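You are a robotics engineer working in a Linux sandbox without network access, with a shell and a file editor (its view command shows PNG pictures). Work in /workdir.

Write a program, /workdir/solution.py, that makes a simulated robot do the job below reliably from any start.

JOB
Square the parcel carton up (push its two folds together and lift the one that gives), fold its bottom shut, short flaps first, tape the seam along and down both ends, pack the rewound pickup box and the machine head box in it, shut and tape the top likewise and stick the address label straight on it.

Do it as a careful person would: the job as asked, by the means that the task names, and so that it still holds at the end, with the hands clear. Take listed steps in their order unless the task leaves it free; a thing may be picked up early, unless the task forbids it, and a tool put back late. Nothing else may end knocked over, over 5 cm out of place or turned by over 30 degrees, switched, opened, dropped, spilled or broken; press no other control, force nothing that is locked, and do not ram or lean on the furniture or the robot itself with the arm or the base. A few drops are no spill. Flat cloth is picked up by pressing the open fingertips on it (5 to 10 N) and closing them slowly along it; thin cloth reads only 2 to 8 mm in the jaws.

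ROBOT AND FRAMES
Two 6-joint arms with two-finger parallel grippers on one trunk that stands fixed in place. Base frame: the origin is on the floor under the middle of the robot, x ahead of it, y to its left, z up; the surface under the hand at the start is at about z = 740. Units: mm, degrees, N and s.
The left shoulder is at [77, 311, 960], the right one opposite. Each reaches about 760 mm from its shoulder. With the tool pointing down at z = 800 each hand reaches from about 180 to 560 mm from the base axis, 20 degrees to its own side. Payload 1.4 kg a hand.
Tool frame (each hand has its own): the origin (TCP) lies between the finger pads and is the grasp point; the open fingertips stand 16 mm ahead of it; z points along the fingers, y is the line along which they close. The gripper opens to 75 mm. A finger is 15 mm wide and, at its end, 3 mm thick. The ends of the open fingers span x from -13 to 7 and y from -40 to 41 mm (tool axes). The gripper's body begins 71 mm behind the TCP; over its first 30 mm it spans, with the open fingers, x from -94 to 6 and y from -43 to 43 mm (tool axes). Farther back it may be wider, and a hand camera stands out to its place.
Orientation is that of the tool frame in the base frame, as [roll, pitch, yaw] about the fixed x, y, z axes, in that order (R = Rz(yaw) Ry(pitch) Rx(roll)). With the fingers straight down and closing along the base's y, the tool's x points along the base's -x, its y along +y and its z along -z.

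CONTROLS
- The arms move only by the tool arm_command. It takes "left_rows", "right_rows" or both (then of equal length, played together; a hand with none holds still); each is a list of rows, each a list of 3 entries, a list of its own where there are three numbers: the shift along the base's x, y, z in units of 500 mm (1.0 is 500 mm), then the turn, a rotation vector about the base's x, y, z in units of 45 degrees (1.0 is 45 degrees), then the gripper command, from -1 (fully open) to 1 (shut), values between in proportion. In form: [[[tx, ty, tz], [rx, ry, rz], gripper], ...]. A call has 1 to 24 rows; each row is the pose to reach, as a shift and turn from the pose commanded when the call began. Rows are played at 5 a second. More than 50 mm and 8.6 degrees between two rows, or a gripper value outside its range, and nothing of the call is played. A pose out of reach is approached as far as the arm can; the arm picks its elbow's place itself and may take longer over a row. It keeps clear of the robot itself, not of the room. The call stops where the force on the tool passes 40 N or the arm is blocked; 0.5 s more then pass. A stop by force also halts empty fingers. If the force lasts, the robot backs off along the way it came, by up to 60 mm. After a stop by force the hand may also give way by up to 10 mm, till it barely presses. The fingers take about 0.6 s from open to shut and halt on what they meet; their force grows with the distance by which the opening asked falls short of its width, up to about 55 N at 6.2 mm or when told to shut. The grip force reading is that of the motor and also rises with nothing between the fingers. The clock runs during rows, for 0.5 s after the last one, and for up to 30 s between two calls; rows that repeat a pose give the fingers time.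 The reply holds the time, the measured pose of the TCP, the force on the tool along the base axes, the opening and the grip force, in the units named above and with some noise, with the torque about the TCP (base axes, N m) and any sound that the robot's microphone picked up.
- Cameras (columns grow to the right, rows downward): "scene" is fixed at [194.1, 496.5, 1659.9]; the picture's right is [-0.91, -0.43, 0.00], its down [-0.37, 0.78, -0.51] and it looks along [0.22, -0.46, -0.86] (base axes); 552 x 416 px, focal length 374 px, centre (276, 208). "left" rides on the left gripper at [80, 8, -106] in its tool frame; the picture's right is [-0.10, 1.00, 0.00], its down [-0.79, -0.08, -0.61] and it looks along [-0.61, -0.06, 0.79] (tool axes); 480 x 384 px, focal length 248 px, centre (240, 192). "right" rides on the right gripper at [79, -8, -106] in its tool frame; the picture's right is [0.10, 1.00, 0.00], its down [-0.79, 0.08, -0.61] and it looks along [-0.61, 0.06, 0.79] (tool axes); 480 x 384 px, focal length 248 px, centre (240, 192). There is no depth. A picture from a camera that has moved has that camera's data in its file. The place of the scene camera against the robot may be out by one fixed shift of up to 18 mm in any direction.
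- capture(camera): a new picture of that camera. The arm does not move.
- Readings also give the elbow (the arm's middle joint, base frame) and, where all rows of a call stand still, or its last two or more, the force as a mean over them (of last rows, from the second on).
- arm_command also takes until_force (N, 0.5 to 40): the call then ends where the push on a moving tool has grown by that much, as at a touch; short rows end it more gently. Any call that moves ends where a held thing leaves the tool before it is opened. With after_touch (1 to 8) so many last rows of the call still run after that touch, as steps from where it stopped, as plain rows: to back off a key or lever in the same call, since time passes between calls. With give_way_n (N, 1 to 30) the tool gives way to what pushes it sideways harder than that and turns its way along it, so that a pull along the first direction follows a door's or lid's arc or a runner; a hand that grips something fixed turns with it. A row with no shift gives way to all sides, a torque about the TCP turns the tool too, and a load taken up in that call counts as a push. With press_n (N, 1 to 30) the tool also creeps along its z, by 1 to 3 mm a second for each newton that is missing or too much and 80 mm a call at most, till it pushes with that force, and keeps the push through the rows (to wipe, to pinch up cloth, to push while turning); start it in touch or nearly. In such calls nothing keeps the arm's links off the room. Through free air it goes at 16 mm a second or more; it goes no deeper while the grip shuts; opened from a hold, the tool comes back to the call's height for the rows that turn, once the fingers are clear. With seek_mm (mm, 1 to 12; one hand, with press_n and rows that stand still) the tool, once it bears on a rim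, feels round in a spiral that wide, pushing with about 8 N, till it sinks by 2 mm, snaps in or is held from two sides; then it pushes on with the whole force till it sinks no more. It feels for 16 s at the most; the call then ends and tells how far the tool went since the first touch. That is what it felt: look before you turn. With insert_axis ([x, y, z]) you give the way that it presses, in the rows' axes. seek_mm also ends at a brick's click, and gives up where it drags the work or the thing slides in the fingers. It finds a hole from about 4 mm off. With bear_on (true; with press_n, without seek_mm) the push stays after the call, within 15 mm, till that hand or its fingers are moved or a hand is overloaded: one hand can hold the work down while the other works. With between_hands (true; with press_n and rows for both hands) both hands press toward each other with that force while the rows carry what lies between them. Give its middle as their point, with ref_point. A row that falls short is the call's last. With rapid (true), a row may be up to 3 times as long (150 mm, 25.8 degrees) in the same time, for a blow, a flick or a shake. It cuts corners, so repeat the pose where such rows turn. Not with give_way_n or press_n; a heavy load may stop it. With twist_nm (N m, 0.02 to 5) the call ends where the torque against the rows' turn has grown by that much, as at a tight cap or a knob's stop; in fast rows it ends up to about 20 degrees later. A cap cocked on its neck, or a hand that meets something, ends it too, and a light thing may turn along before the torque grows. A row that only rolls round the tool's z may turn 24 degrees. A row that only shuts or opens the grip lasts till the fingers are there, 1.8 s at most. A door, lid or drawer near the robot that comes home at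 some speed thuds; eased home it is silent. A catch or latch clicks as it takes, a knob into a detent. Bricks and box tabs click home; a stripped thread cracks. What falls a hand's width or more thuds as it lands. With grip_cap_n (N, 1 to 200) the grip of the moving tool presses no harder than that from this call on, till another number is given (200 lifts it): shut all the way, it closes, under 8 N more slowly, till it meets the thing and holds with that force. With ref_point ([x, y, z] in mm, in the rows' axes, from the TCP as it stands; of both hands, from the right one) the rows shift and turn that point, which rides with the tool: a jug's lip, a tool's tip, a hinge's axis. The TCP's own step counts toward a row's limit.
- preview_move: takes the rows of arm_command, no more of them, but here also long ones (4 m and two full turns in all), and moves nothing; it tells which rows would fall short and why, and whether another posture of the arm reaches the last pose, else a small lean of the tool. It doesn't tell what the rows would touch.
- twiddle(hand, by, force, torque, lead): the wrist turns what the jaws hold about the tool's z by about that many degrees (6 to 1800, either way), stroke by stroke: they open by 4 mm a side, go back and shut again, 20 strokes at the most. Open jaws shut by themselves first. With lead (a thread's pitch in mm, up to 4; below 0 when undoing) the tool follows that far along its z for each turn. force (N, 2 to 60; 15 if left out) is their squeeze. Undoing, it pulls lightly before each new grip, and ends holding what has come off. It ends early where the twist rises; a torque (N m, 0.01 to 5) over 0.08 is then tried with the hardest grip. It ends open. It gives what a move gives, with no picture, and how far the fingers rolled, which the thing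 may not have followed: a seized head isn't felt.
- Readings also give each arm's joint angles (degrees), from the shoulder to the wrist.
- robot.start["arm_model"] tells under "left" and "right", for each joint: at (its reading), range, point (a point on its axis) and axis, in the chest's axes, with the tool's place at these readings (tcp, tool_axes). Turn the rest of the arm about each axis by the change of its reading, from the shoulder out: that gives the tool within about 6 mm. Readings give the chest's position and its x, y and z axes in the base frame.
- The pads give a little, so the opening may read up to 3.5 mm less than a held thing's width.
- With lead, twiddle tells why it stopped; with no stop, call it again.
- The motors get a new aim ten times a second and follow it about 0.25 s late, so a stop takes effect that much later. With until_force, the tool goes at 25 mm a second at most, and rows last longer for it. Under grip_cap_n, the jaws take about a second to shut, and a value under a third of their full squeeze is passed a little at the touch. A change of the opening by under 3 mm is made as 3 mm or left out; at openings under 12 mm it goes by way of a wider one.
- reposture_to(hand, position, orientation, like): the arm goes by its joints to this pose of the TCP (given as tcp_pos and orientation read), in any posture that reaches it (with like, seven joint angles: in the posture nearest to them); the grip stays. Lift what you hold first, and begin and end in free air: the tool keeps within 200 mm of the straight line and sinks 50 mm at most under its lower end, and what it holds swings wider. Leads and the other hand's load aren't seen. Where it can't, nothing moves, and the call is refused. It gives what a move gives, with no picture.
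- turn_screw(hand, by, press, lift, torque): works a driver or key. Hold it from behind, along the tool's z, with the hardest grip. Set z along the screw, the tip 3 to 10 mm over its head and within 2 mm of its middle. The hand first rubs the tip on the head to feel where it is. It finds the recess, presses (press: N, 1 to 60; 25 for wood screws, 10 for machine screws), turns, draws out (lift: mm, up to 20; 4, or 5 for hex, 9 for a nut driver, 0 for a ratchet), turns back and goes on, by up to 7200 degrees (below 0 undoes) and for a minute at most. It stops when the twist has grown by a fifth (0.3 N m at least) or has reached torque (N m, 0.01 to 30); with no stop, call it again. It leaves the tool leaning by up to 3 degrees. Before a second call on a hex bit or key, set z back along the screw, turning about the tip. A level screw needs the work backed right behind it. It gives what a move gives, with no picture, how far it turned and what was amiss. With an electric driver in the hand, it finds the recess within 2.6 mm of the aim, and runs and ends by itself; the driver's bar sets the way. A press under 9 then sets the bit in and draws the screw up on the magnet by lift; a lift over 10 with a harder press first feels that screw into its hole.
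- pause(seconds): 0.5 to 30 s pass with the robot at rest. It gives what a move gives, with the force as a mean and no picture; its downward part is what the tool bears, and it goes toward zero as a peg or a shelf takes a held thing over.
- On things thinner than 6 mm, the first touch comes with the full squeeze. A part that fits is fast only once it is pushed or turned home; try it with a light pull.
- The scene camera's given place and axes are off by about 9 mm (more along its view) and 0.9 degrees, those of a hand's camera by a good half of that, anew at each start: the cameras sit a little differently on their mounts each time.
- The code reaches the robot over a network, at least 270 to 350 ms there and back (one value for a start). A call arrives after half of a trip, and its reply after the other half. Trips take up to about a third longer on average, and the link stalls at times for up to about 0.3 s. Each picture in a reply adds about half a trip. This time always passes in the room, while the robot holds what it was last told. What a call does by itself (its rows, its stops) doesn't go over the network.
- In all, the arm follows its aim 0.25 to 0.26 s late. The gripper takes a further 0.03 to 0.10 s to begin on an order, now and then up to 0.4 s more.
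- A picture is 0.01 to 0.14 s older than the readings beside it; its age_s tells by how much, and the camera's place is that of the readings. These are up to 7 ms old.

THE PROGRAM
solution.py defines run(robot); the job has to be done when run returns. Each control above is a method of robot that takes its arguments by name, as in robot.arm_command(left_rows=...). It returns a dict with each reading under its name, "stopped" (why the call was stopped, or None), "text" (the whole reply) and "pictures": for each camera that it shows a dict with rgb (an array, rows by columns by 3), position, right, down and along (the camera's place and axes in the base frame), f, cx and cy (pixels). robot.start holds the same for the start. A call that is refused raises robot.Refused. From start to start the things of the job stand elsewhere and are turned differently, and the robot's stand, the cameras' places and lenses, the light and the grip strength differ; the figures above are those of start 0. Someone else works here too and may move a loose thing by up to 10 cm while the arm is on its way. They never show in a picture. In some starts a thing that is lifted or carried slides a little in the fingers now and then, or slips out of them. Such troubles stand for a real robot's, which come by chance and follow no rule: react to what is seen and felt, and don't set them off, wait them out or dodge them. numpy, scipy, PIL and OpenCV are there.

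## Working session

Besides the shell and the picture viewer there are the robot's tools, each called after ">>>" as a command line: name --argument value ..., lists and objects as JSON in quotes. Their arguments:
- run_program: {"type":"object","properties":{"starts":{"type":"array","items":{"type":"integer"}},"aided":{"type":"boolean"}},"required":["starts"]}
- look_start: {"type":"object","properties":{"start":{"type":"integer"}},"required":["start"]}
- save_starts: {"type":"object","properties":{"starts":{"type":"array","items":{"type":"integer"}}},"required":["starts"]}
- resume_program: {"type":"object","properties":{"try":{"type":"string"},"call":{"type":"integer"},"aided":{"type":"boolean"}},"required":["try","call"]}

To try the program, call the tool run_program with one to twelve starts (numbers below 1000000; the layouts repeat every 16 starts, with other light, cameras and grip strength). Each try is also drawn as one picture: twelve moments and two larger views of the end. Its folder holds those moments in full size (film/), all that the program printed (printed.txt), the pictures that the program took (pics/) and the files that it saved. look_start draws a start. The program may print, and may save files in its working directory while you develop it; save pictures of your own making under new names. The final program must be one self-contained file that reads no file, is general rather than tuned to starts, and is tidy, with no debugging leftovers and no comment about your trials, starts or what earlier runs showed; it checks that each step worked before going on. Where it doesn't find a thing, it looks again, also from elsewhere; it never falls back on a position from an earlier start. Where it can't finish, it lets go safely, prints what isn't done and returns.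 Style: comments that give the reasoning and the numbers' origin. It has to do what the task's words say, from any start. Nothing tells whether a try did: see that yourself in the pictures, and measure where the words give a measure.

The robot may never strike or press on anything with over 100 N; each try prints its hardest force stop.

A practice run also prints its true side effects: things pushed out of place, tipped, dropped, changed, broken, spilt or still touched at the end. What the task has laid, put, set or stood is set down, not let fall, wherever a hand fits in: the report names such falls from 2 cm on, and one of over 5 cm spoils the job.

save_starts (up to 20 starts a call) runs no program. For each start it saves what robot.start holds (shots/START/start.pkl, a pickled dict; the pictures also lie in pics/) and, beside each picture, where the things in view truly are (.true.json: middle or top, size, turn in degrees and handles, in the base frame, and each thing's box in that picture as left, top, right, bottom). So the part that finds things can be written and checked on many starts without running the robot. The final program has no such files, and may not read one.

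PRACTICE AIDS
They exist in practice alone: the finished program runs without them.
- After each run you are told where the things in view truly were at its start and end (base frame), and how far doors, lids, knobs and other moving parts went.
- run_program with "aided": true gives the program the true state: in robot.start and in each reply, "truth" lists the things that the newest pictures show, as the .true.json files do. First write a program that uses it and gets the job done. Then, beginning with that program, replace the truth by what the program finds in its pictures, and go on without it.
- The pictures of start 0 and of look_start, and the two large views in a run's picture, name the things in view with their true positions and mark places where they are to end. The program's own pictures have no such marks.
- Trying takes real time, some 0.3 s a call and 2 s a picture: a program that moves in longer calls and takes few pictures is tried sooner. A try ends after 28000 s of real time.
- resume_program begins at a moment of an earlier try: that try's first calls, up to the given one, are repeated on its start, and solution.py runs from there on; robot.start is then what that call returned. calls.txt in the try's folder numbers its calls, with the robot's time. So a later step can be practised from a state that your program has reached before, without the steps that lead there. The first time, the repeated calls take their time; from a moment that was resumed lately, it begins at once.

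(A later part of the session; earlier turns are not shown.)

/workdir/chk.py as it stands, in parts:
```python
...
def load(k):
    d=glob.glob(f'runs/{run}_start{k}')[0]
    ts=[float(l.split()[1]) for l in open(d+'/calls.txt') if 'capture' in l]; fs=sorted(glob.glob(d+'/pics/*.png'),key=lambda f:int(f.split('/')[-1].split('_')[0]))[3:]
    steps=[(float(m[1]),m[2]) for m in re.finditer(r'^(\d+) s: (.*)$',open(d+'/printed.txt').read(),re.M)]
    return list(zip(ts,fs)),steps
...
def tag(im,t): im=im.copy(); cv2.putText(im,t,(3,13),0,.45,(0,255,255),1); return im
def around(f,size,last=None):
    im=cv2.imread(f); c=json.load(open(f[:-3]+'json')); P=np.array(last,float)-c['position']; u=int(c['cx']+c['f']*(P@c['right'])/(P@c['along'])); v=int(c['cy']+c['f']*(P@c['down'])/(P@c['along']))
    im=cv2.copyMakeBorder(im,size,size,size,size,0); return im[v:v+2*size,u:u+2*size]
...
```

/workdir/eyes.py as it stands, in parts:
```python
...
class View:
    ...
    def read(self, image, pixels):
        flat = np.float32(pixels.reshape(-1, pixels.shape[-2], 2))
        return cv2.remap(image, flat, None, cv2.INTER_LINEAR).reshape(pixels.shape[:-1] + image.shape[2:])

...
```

View /workdir/v/l.png

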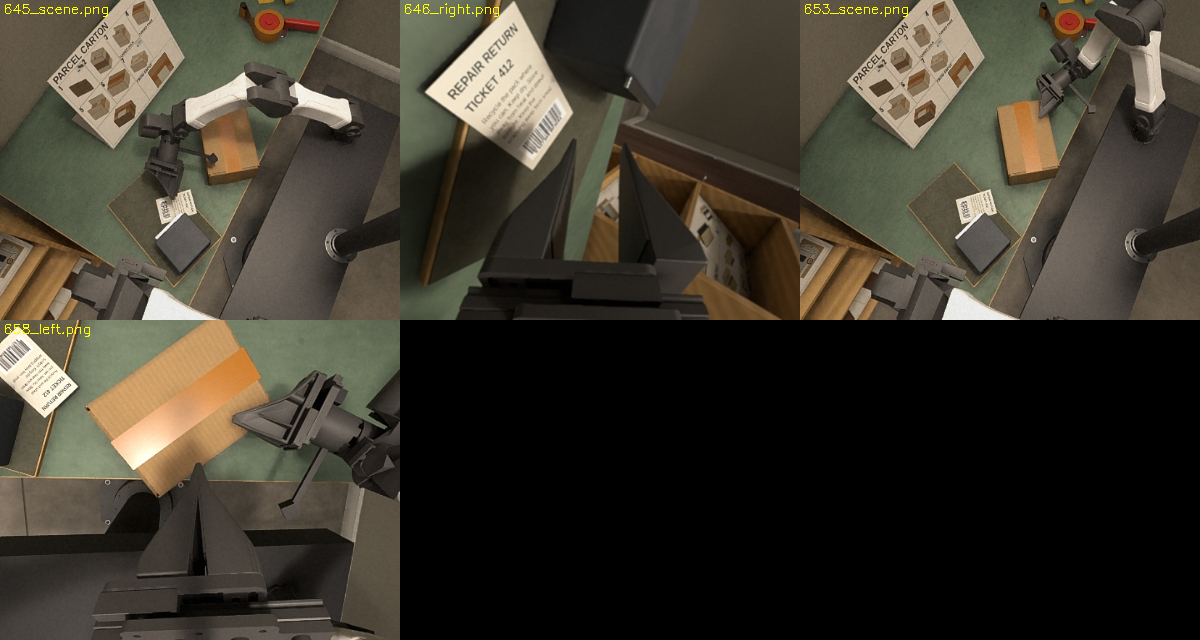

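View /workdir/v/c.png

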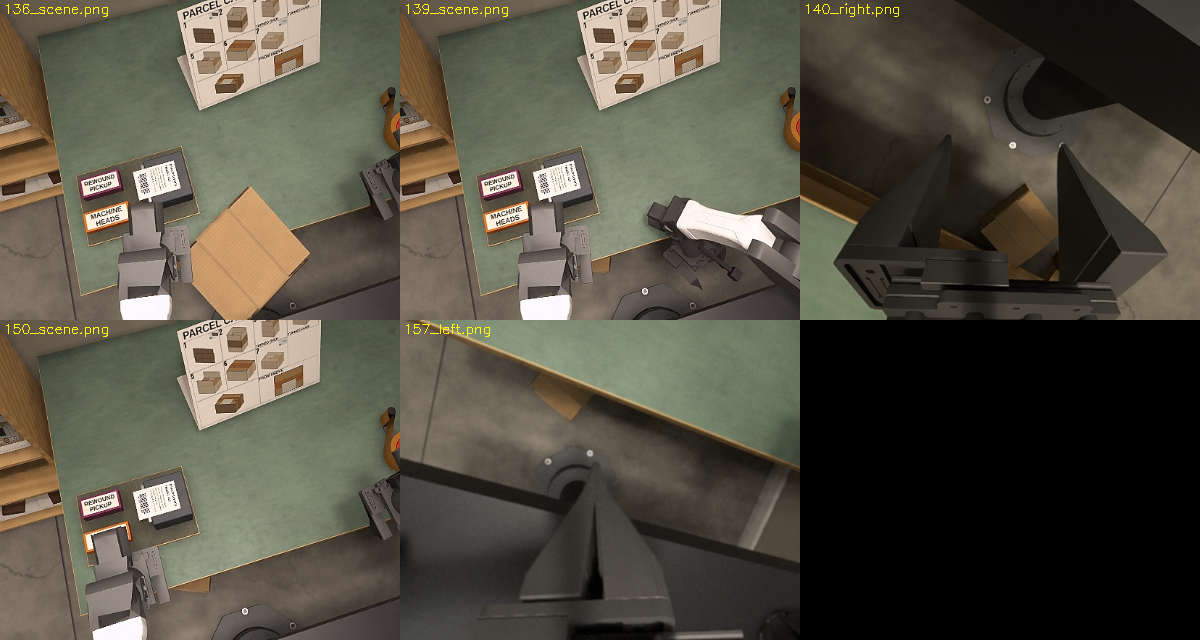

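```bash
cd /workdir && export OMP_NUM_THREADS=1 && python - <<'EOF'
import sys,cv2,numpy as np
sys.argv=['x','106','none','213']
src=open('chk.py').read().split('rows=[]')[0]; exec(src)
pics,_=load('213'); P=[(t,f) for t,f in pics if 'scene' in f and 735<t<1010]
ims=[tag(cv2.resize(around(f,70,(420,130,790)),(210,210),interpolation=cv2.INTER_CUBIC),f'{t:.0f} '+f.split('/')[-1][:3]) for t,f in P][:24]
while len(ims)%6: ims.append(ims[0]*0)
cv2.imwrite('v/l.png',np.vstack([np.hstack(ims[i:i+6]) for i in range(0,len(ims),6)]))
pics,_=load('221'); P=[(t,f) for t,f in pics if 160<t<251]
ims=[tag(cv2.resize(cv2.imread(f),(400,320)),f'{t:.0f} '+f.split('/')[-1]) for t,f in P][-6:]
cv2.imwrite('v/c.png',np.vstack([np.hstack(ims[i:i+3]) for i in range(0,len(ims),3)]))
EOF
awk '$2>186 && $2<258 {printf "%s:%s:%s ", $1,$2,substr($4,1,4)}' runs/106_start221/calls.txt; echo; ls runs/106_start221/film | tr '\n' ' '; awk '/    def square_up/{f=1} /    def stand_up/{f=0} f' job.py; grep -n "    def " job.py | sed -n 1,45p | tr -s ' ' | cut -c1-60 | tr '\n' ';'
```

```text
78:186.2:arm_ 79:187.5:arm_ 80:188.0:capt 81:188.6:capt 82:189.2:capt 83:193.7:arm_ 84:195.1:arm_ 85:196.6:arm_ 86:198.3:arm_ 87:200.0:arm_ 88:201.6:arm_ 89:203.2:arm_ 90:204.7:arm_ 91:206.3:arm_ 92:208.0:arm_ 93:209.5:arm_ 94:211.0:arm_ 95:212.6:arm_ 96:214.2:arm_ 97:215.9:arm_ 98:217.6:arm_ 99:219.3:arm_ 100:224.9:arm_ 101:227.2:arm_ 102:228.5:arm_ 103:231.0:arm_ 104:234.9:arm_ 105:239.6:arm_ 106:240.0:prev 107:244.5:arm_ 108:245.0:prev 109:249.8:arm_ 110:250.2:capt 111:252.7:prev 112:257.2:arm_ 113:257.6:capt 
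00_0s.png 01_98s.png 02_163s.png 03_346s.png 04_515s.png 05_715s.png 06_960s.png 07_1278s.png 08_1392s.png 09_1573s.png 10_1747s.png 11_2014s.png     def square_up(self):
        for _ in range(3 * (self.angle < 12)):
            plan = self.best_pushes()[1]
            if not plan:
                break
            self.push(*plan[0][:2])
            self.flat = pushed(self.flat, *plan[0])
            self.things['carton'] = tube(self.flat, self.angle)
            self.find('carton')
        self.push_open()
        self.find('carton')

    def push_open(self):
        """Pushes the folds together and lifts the right one, which gives."""
        option = {}
        for hand in HANDS:
            def pushing(*option):
                return fold_path(self.flat, hand, self.angle, *option)

            option[hand] = self.plan(hand, pushing, grid(range(12, 41, 4), range(-18, 19, 6), (-30, -15, 0, 15)),
                                     self.room('carton', 'board') + grown(BODY, 12), self.things['board'],
                                     functools.partial(fold_cost, hand))
            self.go(hand, raised(pushing(*option[hand])[0], 45))
        self.confirm('carton', *HANDS)
        if self.carton:
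            return
        right, first = self.flat.R[:, 0], self.angle
        inward = {'left': right, 'right': -right}
        fold = {h: fold_path(self.flat, h, first, *option[h])[0].p - fold_way(self.flat, h, option[h], 0 * Z, first).p for h in HANDS}

        def both(*stages, step=8):
            """Stages: the walls' angle, the push, and how hard the right hand bears down."""
            self.move_both(*[[fold_way(self.flat, h, option[h], fold[h], angle, newtons, down if h == 'right' else 4)
                              for angle, newtons, down in stages] for h in HANDS], step=step)

        def tips():
            ends = {h: self.pose(h)[0] + self.pose(h)[1] @ V(0, -self.want[h].opening / 2 * np.sign(self.want[h].R[2, 1]), 16)
                    for h in HANDS}
            return {'left': ends['left'], 'right': ends['right'] - fold_rise(self.flat, first)}

        def width():
            return np.linalg.norm(tips()['right'] - tips()['left'])

        def level():
            fold['right'][2] += .7 * (height - tips()['right'][2])

        # The left fingertip stands on the table, against the lower layer. The right one has to meet the
        # upper layer, 9 to 12 mm up: only so has the push a lever, of 5 mm, on the creases.
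        flat = first < 12
        both((first, 0, 0))
        for h in HANDS:
            fold[h][2] = TABLE - 2
        both((first, 0, 4 * flat))
        self.note(f'closing {tips()["left"][2]:.0f} {tips()["right"][2]:.0f}')
        fold = tips()
        height = fold['right'][2] = fold['right'][2] + flat * (self.above - 3 * sin(option['right'][0]))
        both((first, 0, 0), (first, 0, 0))
        # A push made before both tips touch would swing the right one up over the card.
        for step in 14, 12, 10, 8, 8, 8, 8, 8, 8:
            before = width()
            level()
            fold['right'] += inward['right'] * step
            both((first, 0, 0), step=4)
            if before - width() < step / 2 and width() < 395:
                break
        self.note(f'closing {width():.0f} {tips()["right"][2] - height:.1f}')
        self.stretch = .1
        for newtons in (4, 8, 13, 17, 20) if flat else (3,):
            if newtons < 10:
                level()
            for h, tip in tips().items():
                fold[h] += inward[h] * ((tip - fold[h]) @ inward[h] + 2 * (newtons < 15))
            both((first, newtons, 0), (first, newtons, 0))
            self.note(f'closing {newtons} {width():.0f} {tips()["right"][2] - height:.1f}')
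            # The arms give by about a millimetre for each newton.
            if flat and (width() < 338 - newtons or tips()['right'][2] > height + 6.5):
                self.above -= 1.2
                raise Trouble('a fingertip has slipped over its fold')
        if flat:
            before = width()
            for angles in (3, 6, 10), (14, 18), (22, 26):
                both(*[(angle, newtons, -1) for angle in angles])
                self.note(f'closing lift {before - width():.0f}')
                if before - width() > 7:
                    break
            else:
                self.above += 1.4
                raise Trouble('the carton has not opened')
        both(*[(angle, newtons, 0) for angle, newtons in [(34, 9), (44, 5), (58, 4), (72, 3), (84, 3)] if angle > first])
        self.note('opened')

        # The creases spring back by 47 degrees, so the walls are bent on to their stop at 135. The left hand
        # has to make way for that; the right one bears down, so that the table holds the carton.
        both((92, 3, 4), (102, 2.5, 10))
        self.note('upright')
        self.move('left', Way(push=FREE))
        away = self.want['left'].p + unit((BASE['left'] - self.want['left'].p) * V(1, 1, 0)) * 70 - right * 40 + Z * 130
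        self.move('left', backed(self.want['left'], 25), Way(away), step=25)
        self.move('right', *[fold_way(self.flat, 'right', option['right'], fold['right'], *stage)
                             for stage in [(110, 1.5, 10), (120, 1, 9), (128, 1, 8), (137, 1, 10), (137, 1, 10)]], step=7)
        self.note('overbent')
        last = [fold_way(self.flat, 'right', option['right'], fold['right'], angle) for angle in (125, 105, 85)]
        self.move('right', *[raised(way, up) for way, up in zip(last, (5, 12, 25))], raised(last[-1], 60), step=12)
        self.flat, self.angle = Pose(self.flat.p - right * 10, self.flat.R), 87
        self.things['carton'] = grown(tube(self.flat, self.angle), 15)

    # ------------------------------------------------------------ turning the carton

91: def __init__(self, robot):;102: def best_pushes(self, *skip):;110: def gap(flat):;113: def ease(flat):;122: def pushes(flat):;130: def tried(before, flat):;140: def push_plan(self, edge, by, rated=False):;144: def pushing(tilt, roll):;155: def push(self, edge, by):;161: def square_up(self):;173: def push_open(self):;177: def pushing(*option):;191: def both(*stages, step=8):;196: def tips():;201: def width():;204: def level():;269: def stand_up(self):;276: def standing_up(along, skew, sign, raised_by, bent, til;286: def stand(*option):;291: def cost(along, skew, sign, raised_by, bent):;337: def pinch(self, hand):;343: def on_spot(self):;346: def drag(self, goal):;358: def off_spot(self, mm, degrees):;364: def bring_to_spot(self):;365: def dragging(side, skew, sign):;379: def swing(self, az):;381: def swinging(skew, tilt, roll):;398: def roll_over(self):;406: def course():;412: def pad(hand, option, station, gap=0, newtons=0, lift=0;421: def rolling(*option):;431: def both(*stages, step=10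):;451: def card(self, *skip):;456: def bending(self, side, angle, along, skew, sign, momen;463: def flare(self, side):;466: def flaring(*option):;487: def fold_far(self):;493: def way(option, angle, newtons=0):;501: def folding(*option):;526: def flap_way(self, side, option, angle, tilt, by_tip, f;534: def fold_short(self, side):;543: def ways(option, stages):;546: def folding(*option):;572: def fold_near(self):;
```

View /workdir/v/l.png

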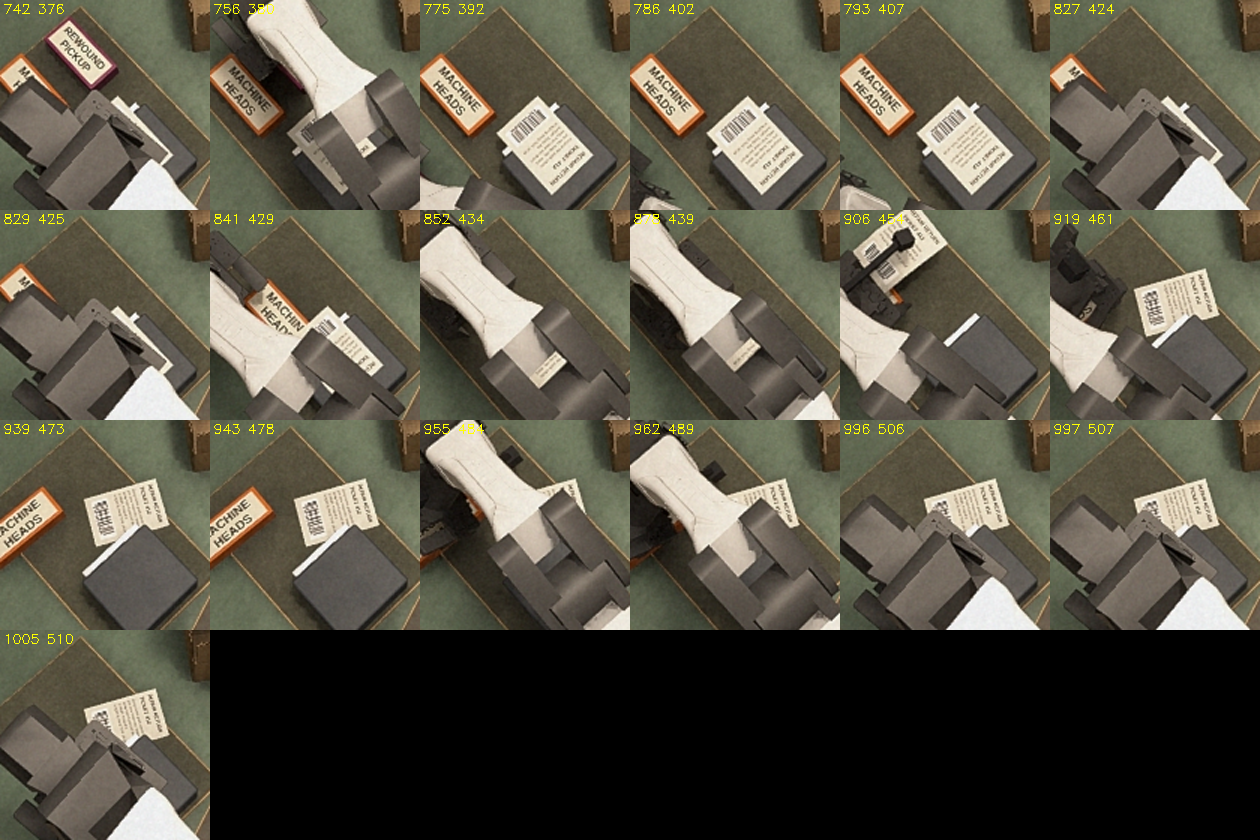

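View /workdir/v/c.png

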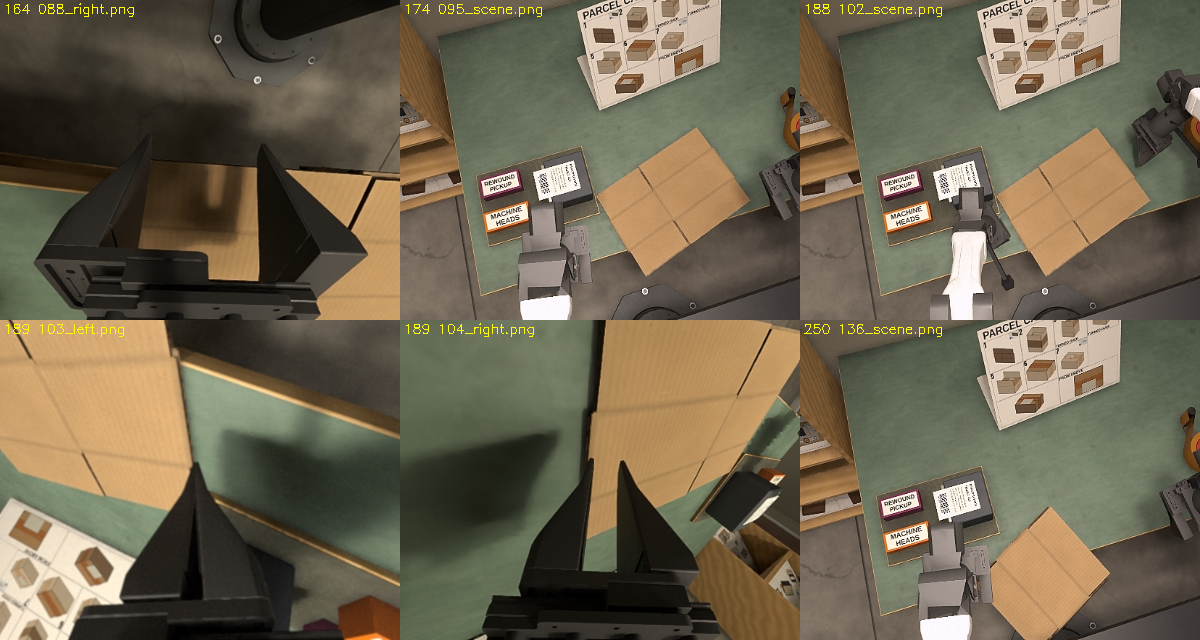

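```bash
cd /workdir && export OMP_NUM_THREADS=1 && sed -n 102,160p job.py && grep -n "self.edge" *.py | grep -E "^(job|watch)" | cut -c1-170; grep -n "^def pushed" -A14 job.py things.py | cut -d- -f3- ; grep -n "^def tube" -A10 things.py; for d in runs/*_start{13,29,109,125,141,173,189,205}; do [ -f $d/log.txt ] && { echo $d; grep -E "^spot|plan .* pushing|see .*carton|== stand_up1|overbent" $d/log.txt | awk '/== stand_up1/{print; exit} {print}' | tail -5 | cut -c1-150; }; done 2>/dev/null | tail -30; python chk.py 106 tape 212 209 220 210 214 215 216 217 218 223
```

```text
    def best_pushes(self, *skip):
        """The pushes, two at the most, that bring the flat carton to where its folds are easiest to get at."""
        boxes, origin = self.room('carton', 'board', *skip) + grown(BODY, 12), Pose(0 * Z, np.eye(3))
        options = grid((16, 24, 32), (-14, 0, 14), (-30, 0))
        paths = {hand: [fold_path(origin, hand, 2, *option) for option in options] for hand in HANDS}
        costs = {hand: np.array([fold_cost(hand, *option) / 2 for option in options]) for hand in HANDS}
        outline = np.array(grid(np.linspace(-113, 263, 9), np.linspace(-ON_FLAPS, ON_FLAPS, 7), (5,)))

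        def gap(flat):
            return clearance(flat.p + outline @ flat.R.T, 0, self.room('carton', *skip), 0)

        def ease(flat):
            merits = []
            for hand in HANDS:
                placed = [[Way(*within(flat, way), way.opening) for way in path] for path in paths[hand]]
                merits.append((np.minimum(self.rate(hand, placed, boxes, self.things['board']), 16) - costs[hand]).max())
            # It must stay on the table, and far enough out to be taken by its near flap later.
            cramped = max(self.edge + 110 - (flat.p + flat.R[:, 0] * 75)[0], 0) / 2 + max(410 - flat.p[0], 0) / 5
            return min(merits) + sum(merits) / 5 - cramped - max(min(gap(self.flat), 25) - gap(flat), 0)

        def pushes(flat):
            for way, half, length in (-Y, ON_FLAPS, 130), (Y, ON_FLAPS, 130), (X, 188, 60):
                for off in -length, 0, length:
                    edge = -way * half + np.cross(Z, way) * off
                    point, tip = flat.p + flat.R @ (X * 75 + edge), (edge - np.cross(Z, way) * np.sign(off) * 37) * (off != 0)
                    if self.push_plan(point, flat.R @ way * 70, rated=True) > 5:
                        yield from ((point, flat.R @ way * by, tip) for by in (40, 75, 110))

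        def tried(before, flat):
            after = [(before + [push], pushed(flat, *push)) for push in pushes(flat)]
            return [(ease(flat) - sum(2.5 + np.linalg.norm(push[1]) / 60 for push in plan), plan, flat) for plan, flat in after]

        plans = [(ease(self.flat), [], self.flat)]
        if plans[0][0] < 15:
            firsts = sorted(tried([], self.flat), key=lambda plan: -plan[0])
            plans += firsts + [plan for _, *first in firsts[:5] for plan in tried(*first)]
        return max(plans, key=lambda plan: plan[0])

    def push_plan(self, edge, by, rated=False):
        """Ways that set both open fingertips behind an edge and push it along."""
        out, low = -unit(by), edge[2] < TABLE + 10

        def pushing(tilt, roll):
            return [at_tip(edge + out * gap + Z * up, tool(azimuth(out), tilt, roll), -Z * newtons * low, 75)
                    for gap, up, newtons in [(28, 40, 0), (28, 4, 0), (26, 0, 2), (by @ out, 0, 1), (20 + by @ out, 40, 0)]]

        # The fin must not be what meets the edge.
        options = grid(range(0, 41, 8), (0,)) + grid(range(0 if low else -32, 41, 8)[:6 if low else 1], (180,))
        around = self.room('carton', 'board'), self.things['board']
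        if rated:
            return self.rate('right', [pushing(*option)[1:4:2] for option in options], *around).max()
        return pushing(*self.plan('right', pushing, options, *around, lambda tilt, roll: abs(tilt - 8) / 8))

    def push(self, edge, by):
        ways, before = self.push_plan(edge, by), self.whereabouts('carton').p
        self.go('right', ways[0])
        self.confirm('carton', 'right')
        self.move('right', *[way._replace(p=way.p + self.whereabouts('carton').p - before) for way in ways], step=12)

job.py:119:            cramped = max(self.edge + 110 - (flat.p + flat.R[:, 0] * 75)[0], 0) / 2 + max(410 - flat.p[0], 0) / 5
job.py:738:        return max(20 - clearance(balls, GUN_BALLS[:, 3], self.room('gun'), 0), 0) * 2 + max(self.edge + 15 - balls[:, 0].min(), 0)
job.py:1076:        places = np.random.default_rng(self.setbacks).uniform((self.edge + 25, -220, 0), (680, 400, 360), (5000, 3))
job.py:1085:        free = (clearance(outside, 0, self.room(name), 0) > 5) & (corners((.6, 1))[..., 0].min(1) > self.edge)
job.py:1255:        x, y = min(grid(max(self.edge + 92, 360) + V(0, 15, 30), range(-300, -119, 10)), key=lambda o: cost(*o))
watch.py:169:        self.things['clutter'] = clutter(views, known, self.edge, self.gun.p)
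watch.py:216:        self.edge, *values = fit(views, everything, start, [40, *LOOSE * len(places)], reaches=(6, 4, 3, 2, 2), trust=2).values
watch.py:217:        self.landmarks['table'] = table_faces(self.edge)
job.py:79:def pushed(flat, point, by, tip):
    """Where a push leaves the flat carton. Off its middle the inner fingertip alone bears, and turns it;
    the friction is taken to act 115 mm from the middle."""
    middle, R = flat.p + flat.R[:, 0] * 75, flat.R
    for _ in range(4):
        r, u = R @ tip, by / 4
        v = (115 ** 2 * u + r * (r @ u)) / (115 ** 2 + r @ r)
        middle, R = middle + v, Rz(np.degrees(cross(r, v)[2]) / 115 ** 2) @ R
    return Pose(middle - R[:, 0] * 75, R)


class Job(Watcher):
    def __init__(self, robot):
        super().__init__(robot)
        self.held, self.hold = dict.fromkeys(HANDS), None  # what each hand carries; the hand's pose on it
58:def tube(flat, angle):
59-    """What the carton takes up as it lies on its front wall (x to the right), its side walls at this angle."""
60-    shift, height = 150 * cos(angle), 150 * sin(angle) + 7
61-    return [Box(flat.p + flat.R @ V(shift / 2, 0, height / 2), flat.R, (227 + abs(shift), 2 * ON_FLAPS, height))]
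62-
63-
64-# The gun's frame lies in its roller: x from the handle to the nose, y toward the roll, z along the axle.
65-GUN_PARTS = [((-107, 60, 0), (110, 110, 58)), ((-30, 12, 0), (84, 50, 58)), ((-231, 34.5, 0), (128, 22, 32))]
66-GUN_BALLS = np.array([(-285, 34.5, 0, 20), (-250, 34.5, 0, 20), (-107, 60, 0, 58), (-50, 15, 0, 32), (0, 0, 0, 28)])
67-GUN_WEIGHT, GUN_MIDDLE, ROLLER = 4.4, V(-115, 50, 0), 11.0
68-BOX_WEIGHT = 2.0
   plan right pushing (40, 0) 14
   plan left pushing (24, -12, -30) 24
   plan right pushing (12, 0, -30) 17
#70 t130 overbent l:e[-2 12 -13]F[0 -3 2]o0 r:e[2 -23 2]F[-1 5 -12]o32 | bB=-9 lW=135 in[462 -108 818] y-87 t0
runs/092_start109
   see #71 carton 3v [454 -193 94 2 1 -0 -0 0] err[-4 3 -0 -0] o0.97 i0.99 s0.74
#95 t202 overbent l:e[1 -0 -2]F[-0 1 1]o0 r:e[-3 -16 -3]F[0 4 -10]o31 
   see #101 carton 1v [435 -84 97 90 -0 0 0 -0] err[-3 -5 -0 6] o0.92 i0.99 s1.00 e8
   see #105 carton 2v [436 -83 97 89 0 -0 0 0] err[-3 -5 0 5] o0.96 i0.99 s0.90 e4
== stand_up1 call 105 t224 real 361 | lW=84 in[393 -76 818] y-83 t0
runs/097_start141
   plan right pushing (16, 0, -15) 22
   see #71 carton 3v [466 -176 100 2 -0 0 0 -0] err[-2 6 -0 -0] o0.92 i1.00 s0.71
#95 t203 overbent l:e[0 1 -2]F[-0 1 1]o0 r:e[2 -11 3]F[-1 4 -12]o31 
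   see #101 carton 1v [450 -73 98 87 0 -0 0 0] err[0 1 0 3] o0.88 i1.00 s1.00
== stand_up1 call 101 t218 real 342 | lW=84 in[405 -72 818] y-82 t0
runs/100_start189
   plan right pushing (12, 0, 0) 16
   see #71 carton 3v [451 -192 94 2 0 0 -0 -0] err[-4 3 -0 -0] o0.93 i1.00 s0.66
#95 t203 overbent l:e[1 2 -3]F[-0 0 1]o0 r:e[1 -12 3]F[-0 4 -12]o31 
   see #101 carton 1v [442 -88 94 84 -0 0 -0 -0] err[-4 3 1 -0] o0.95 i0.99 s1.00
== stand_up1 call 101 t216 real 329 | lW=84 in[401 -85 818] y-87 t0
runs/101_start189
   see #430 carton 1v [420 -128 131 90 1 -1 1 1] err[-3 3 -0 0 1 -1 -0 2] o0.77 i0.95 s1.00
   see #447 carton 1v [420 -129 131 90 -1 -1 1 1] err[-3 3 -0 0] o0.81 i0.91 s1.00
runs/102_start189
   see #430 carton 1v [420 -128 131 90 1 -1 1 1] err[-3 3 -0 0 1 -1 -0 1] o0.79 i0.95 s1.00
   see #456 carton 1v [420 -129 131 90 1 -1 0 1] err[-3 3 -0 0 1 -1 -1 2] o0.78 i0.95 s1.00
   see #466 carton 1v [420 -129 131 90 -1 -1 -0 1] err[-3 3 -0 0 -1 -1 -1 2] o0.78 i0.95 s1.00
   see #485 carton 1v [420 -129 131 90 2 -1 -0 1] err[-3 3 -0 0 2 -1 -1 2] o0.80 i0.91 s1.00
```

View /workdir/v/a.png

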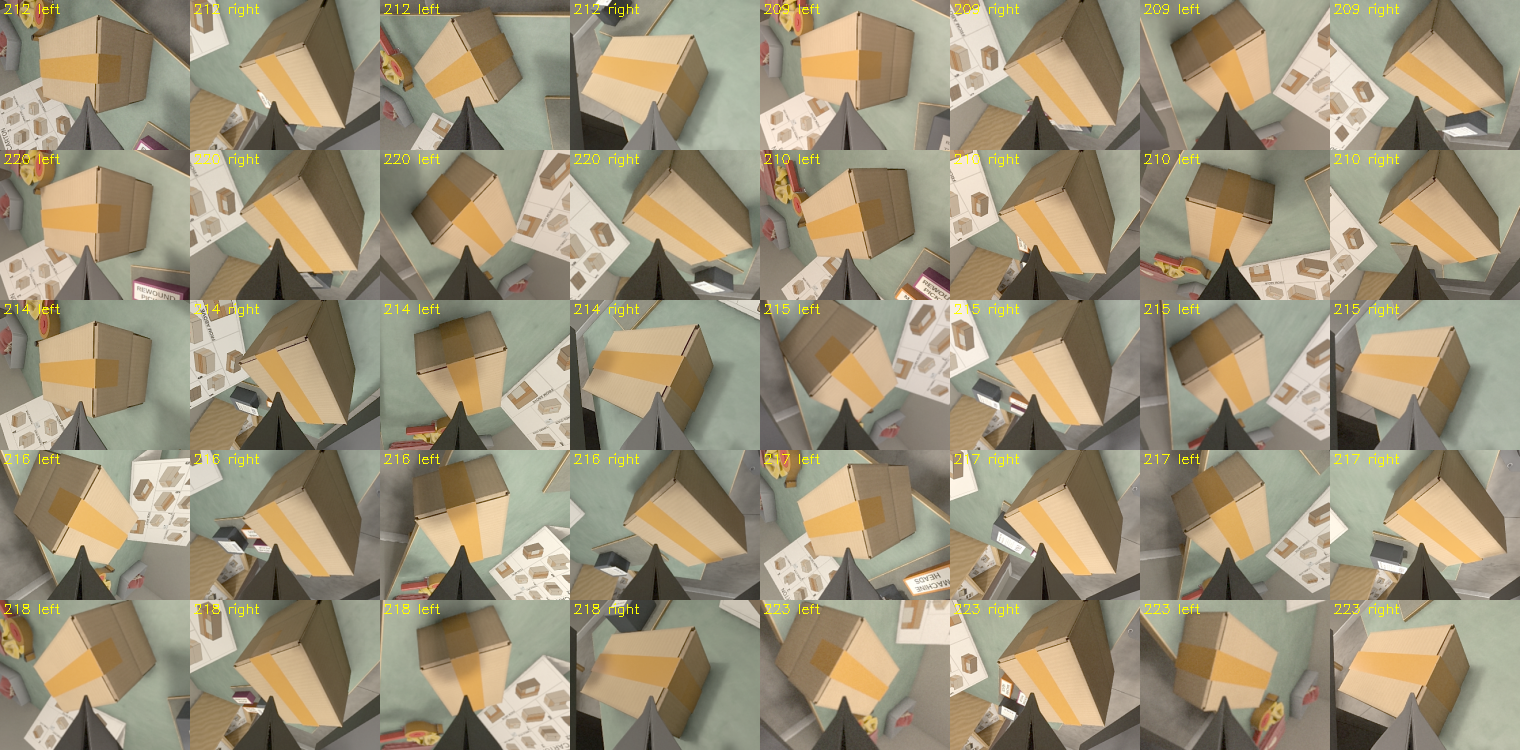

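```bash
cd /workdir && export OMP_NUM_THREADS=1 && python chk.py 106 end 212 209 220 210 214 215 216 217 218 223; cmp solution.py old/solution_c.py && echo "solution.py is the version just run"; grep -nE "self\.note\(|open\(|pickle|/workdir|truth|^import|^from|TODO|debug" solution.py; grep -niE "#.*(trial|start [0-9]|earlier run|runs? showed|batch)" solution.py; grep -n "print(" solution.py | cut -c1-140; for k in 212 209 220 210 214 215 216 217 218 223 213 221; do echo -n "$k: "; grep -ciE "thud" runs/106_start$k/printed.txt; done | tr '\n' ' '
```

```text
solution.py is the version just run
9:import contextlib
10:import copy
11:import functools
12:import itertools
13:import re
14:from collections import Counter, namedtuple
16:import cv2
17:import numpy as np
18:from scipy.linalg import block_diag
19:from scipy.optimize import least_squares
20:from scipy.sparse.csgraph import dijkstra
21:from scipy.spatial.transform import Rotation
1666:        self.push_open()
1669:    def push_open(self):
2432:            print(f'    {type(trouble).__name__}: {trouble}')
2655:            print(f'    {type(trouble).__name__}: {trouble}')
2685:            print('The label is not quite straight.')
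2790:            print(f"{self.reply['time']:.0f} s:", key[0].replace('_', ' '), *key[3:])
2796:                print(f'    {type(trouble).__name__}: {trouble}')
2807:                print(f'    {type(trouble).__name__}: {trouble}')
2812:        print('Not done:', '; '.join(part for part, done in parts.items() if not done))
2822:        print(f'Giving up: {trouble}')
2825:        print('The parcel is packed, taped and labelled.')
212: 0 209: 0 220: 0 210: 0 214: 0 215: 0 216: 0 217: 0 218: 0 223: 0 213: 0 221: 0 
```

View /workdir/v/a.png

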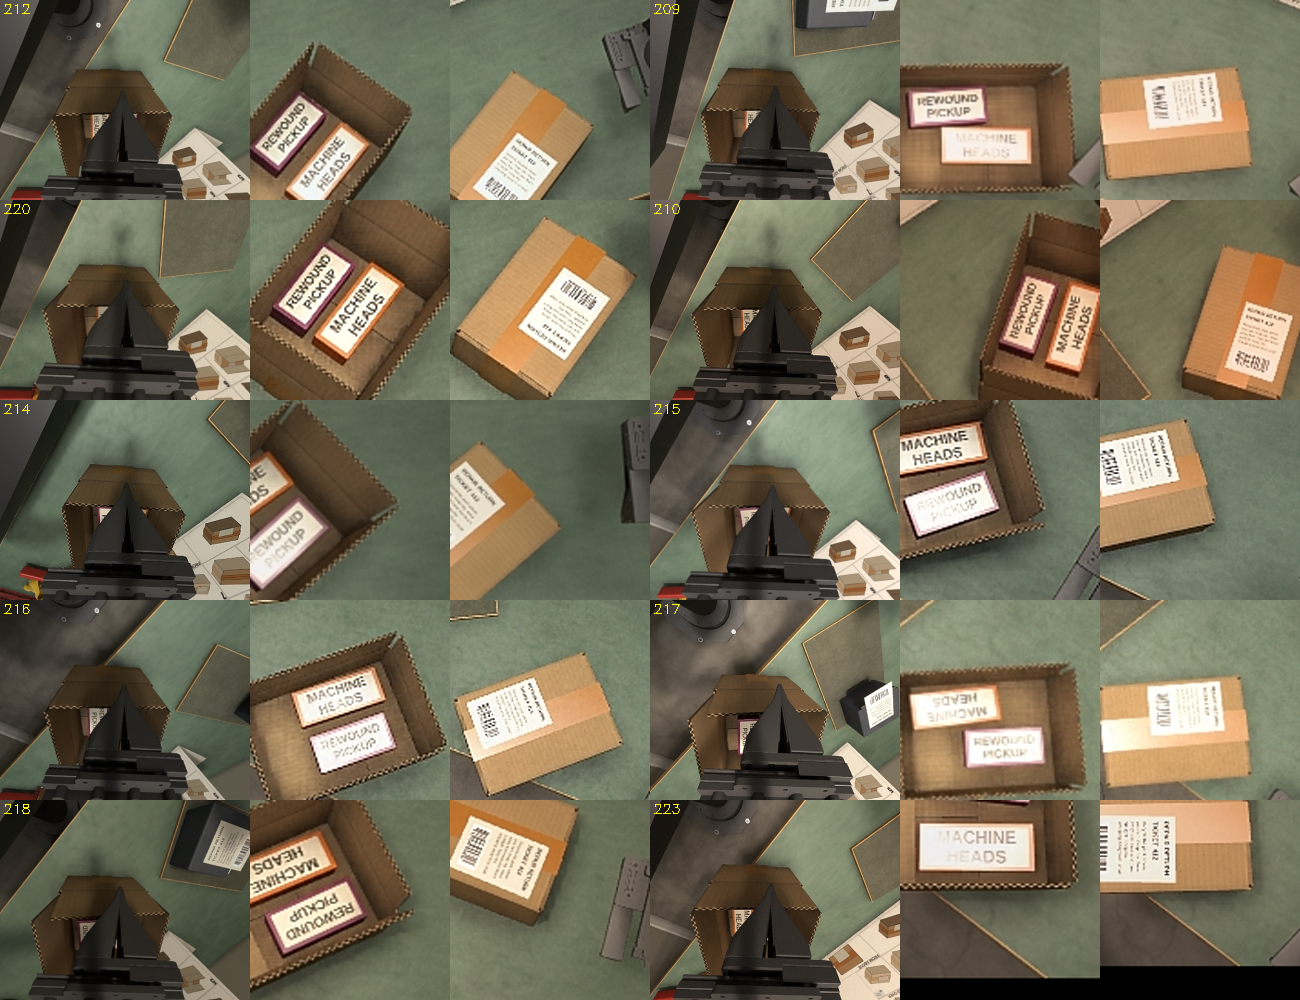

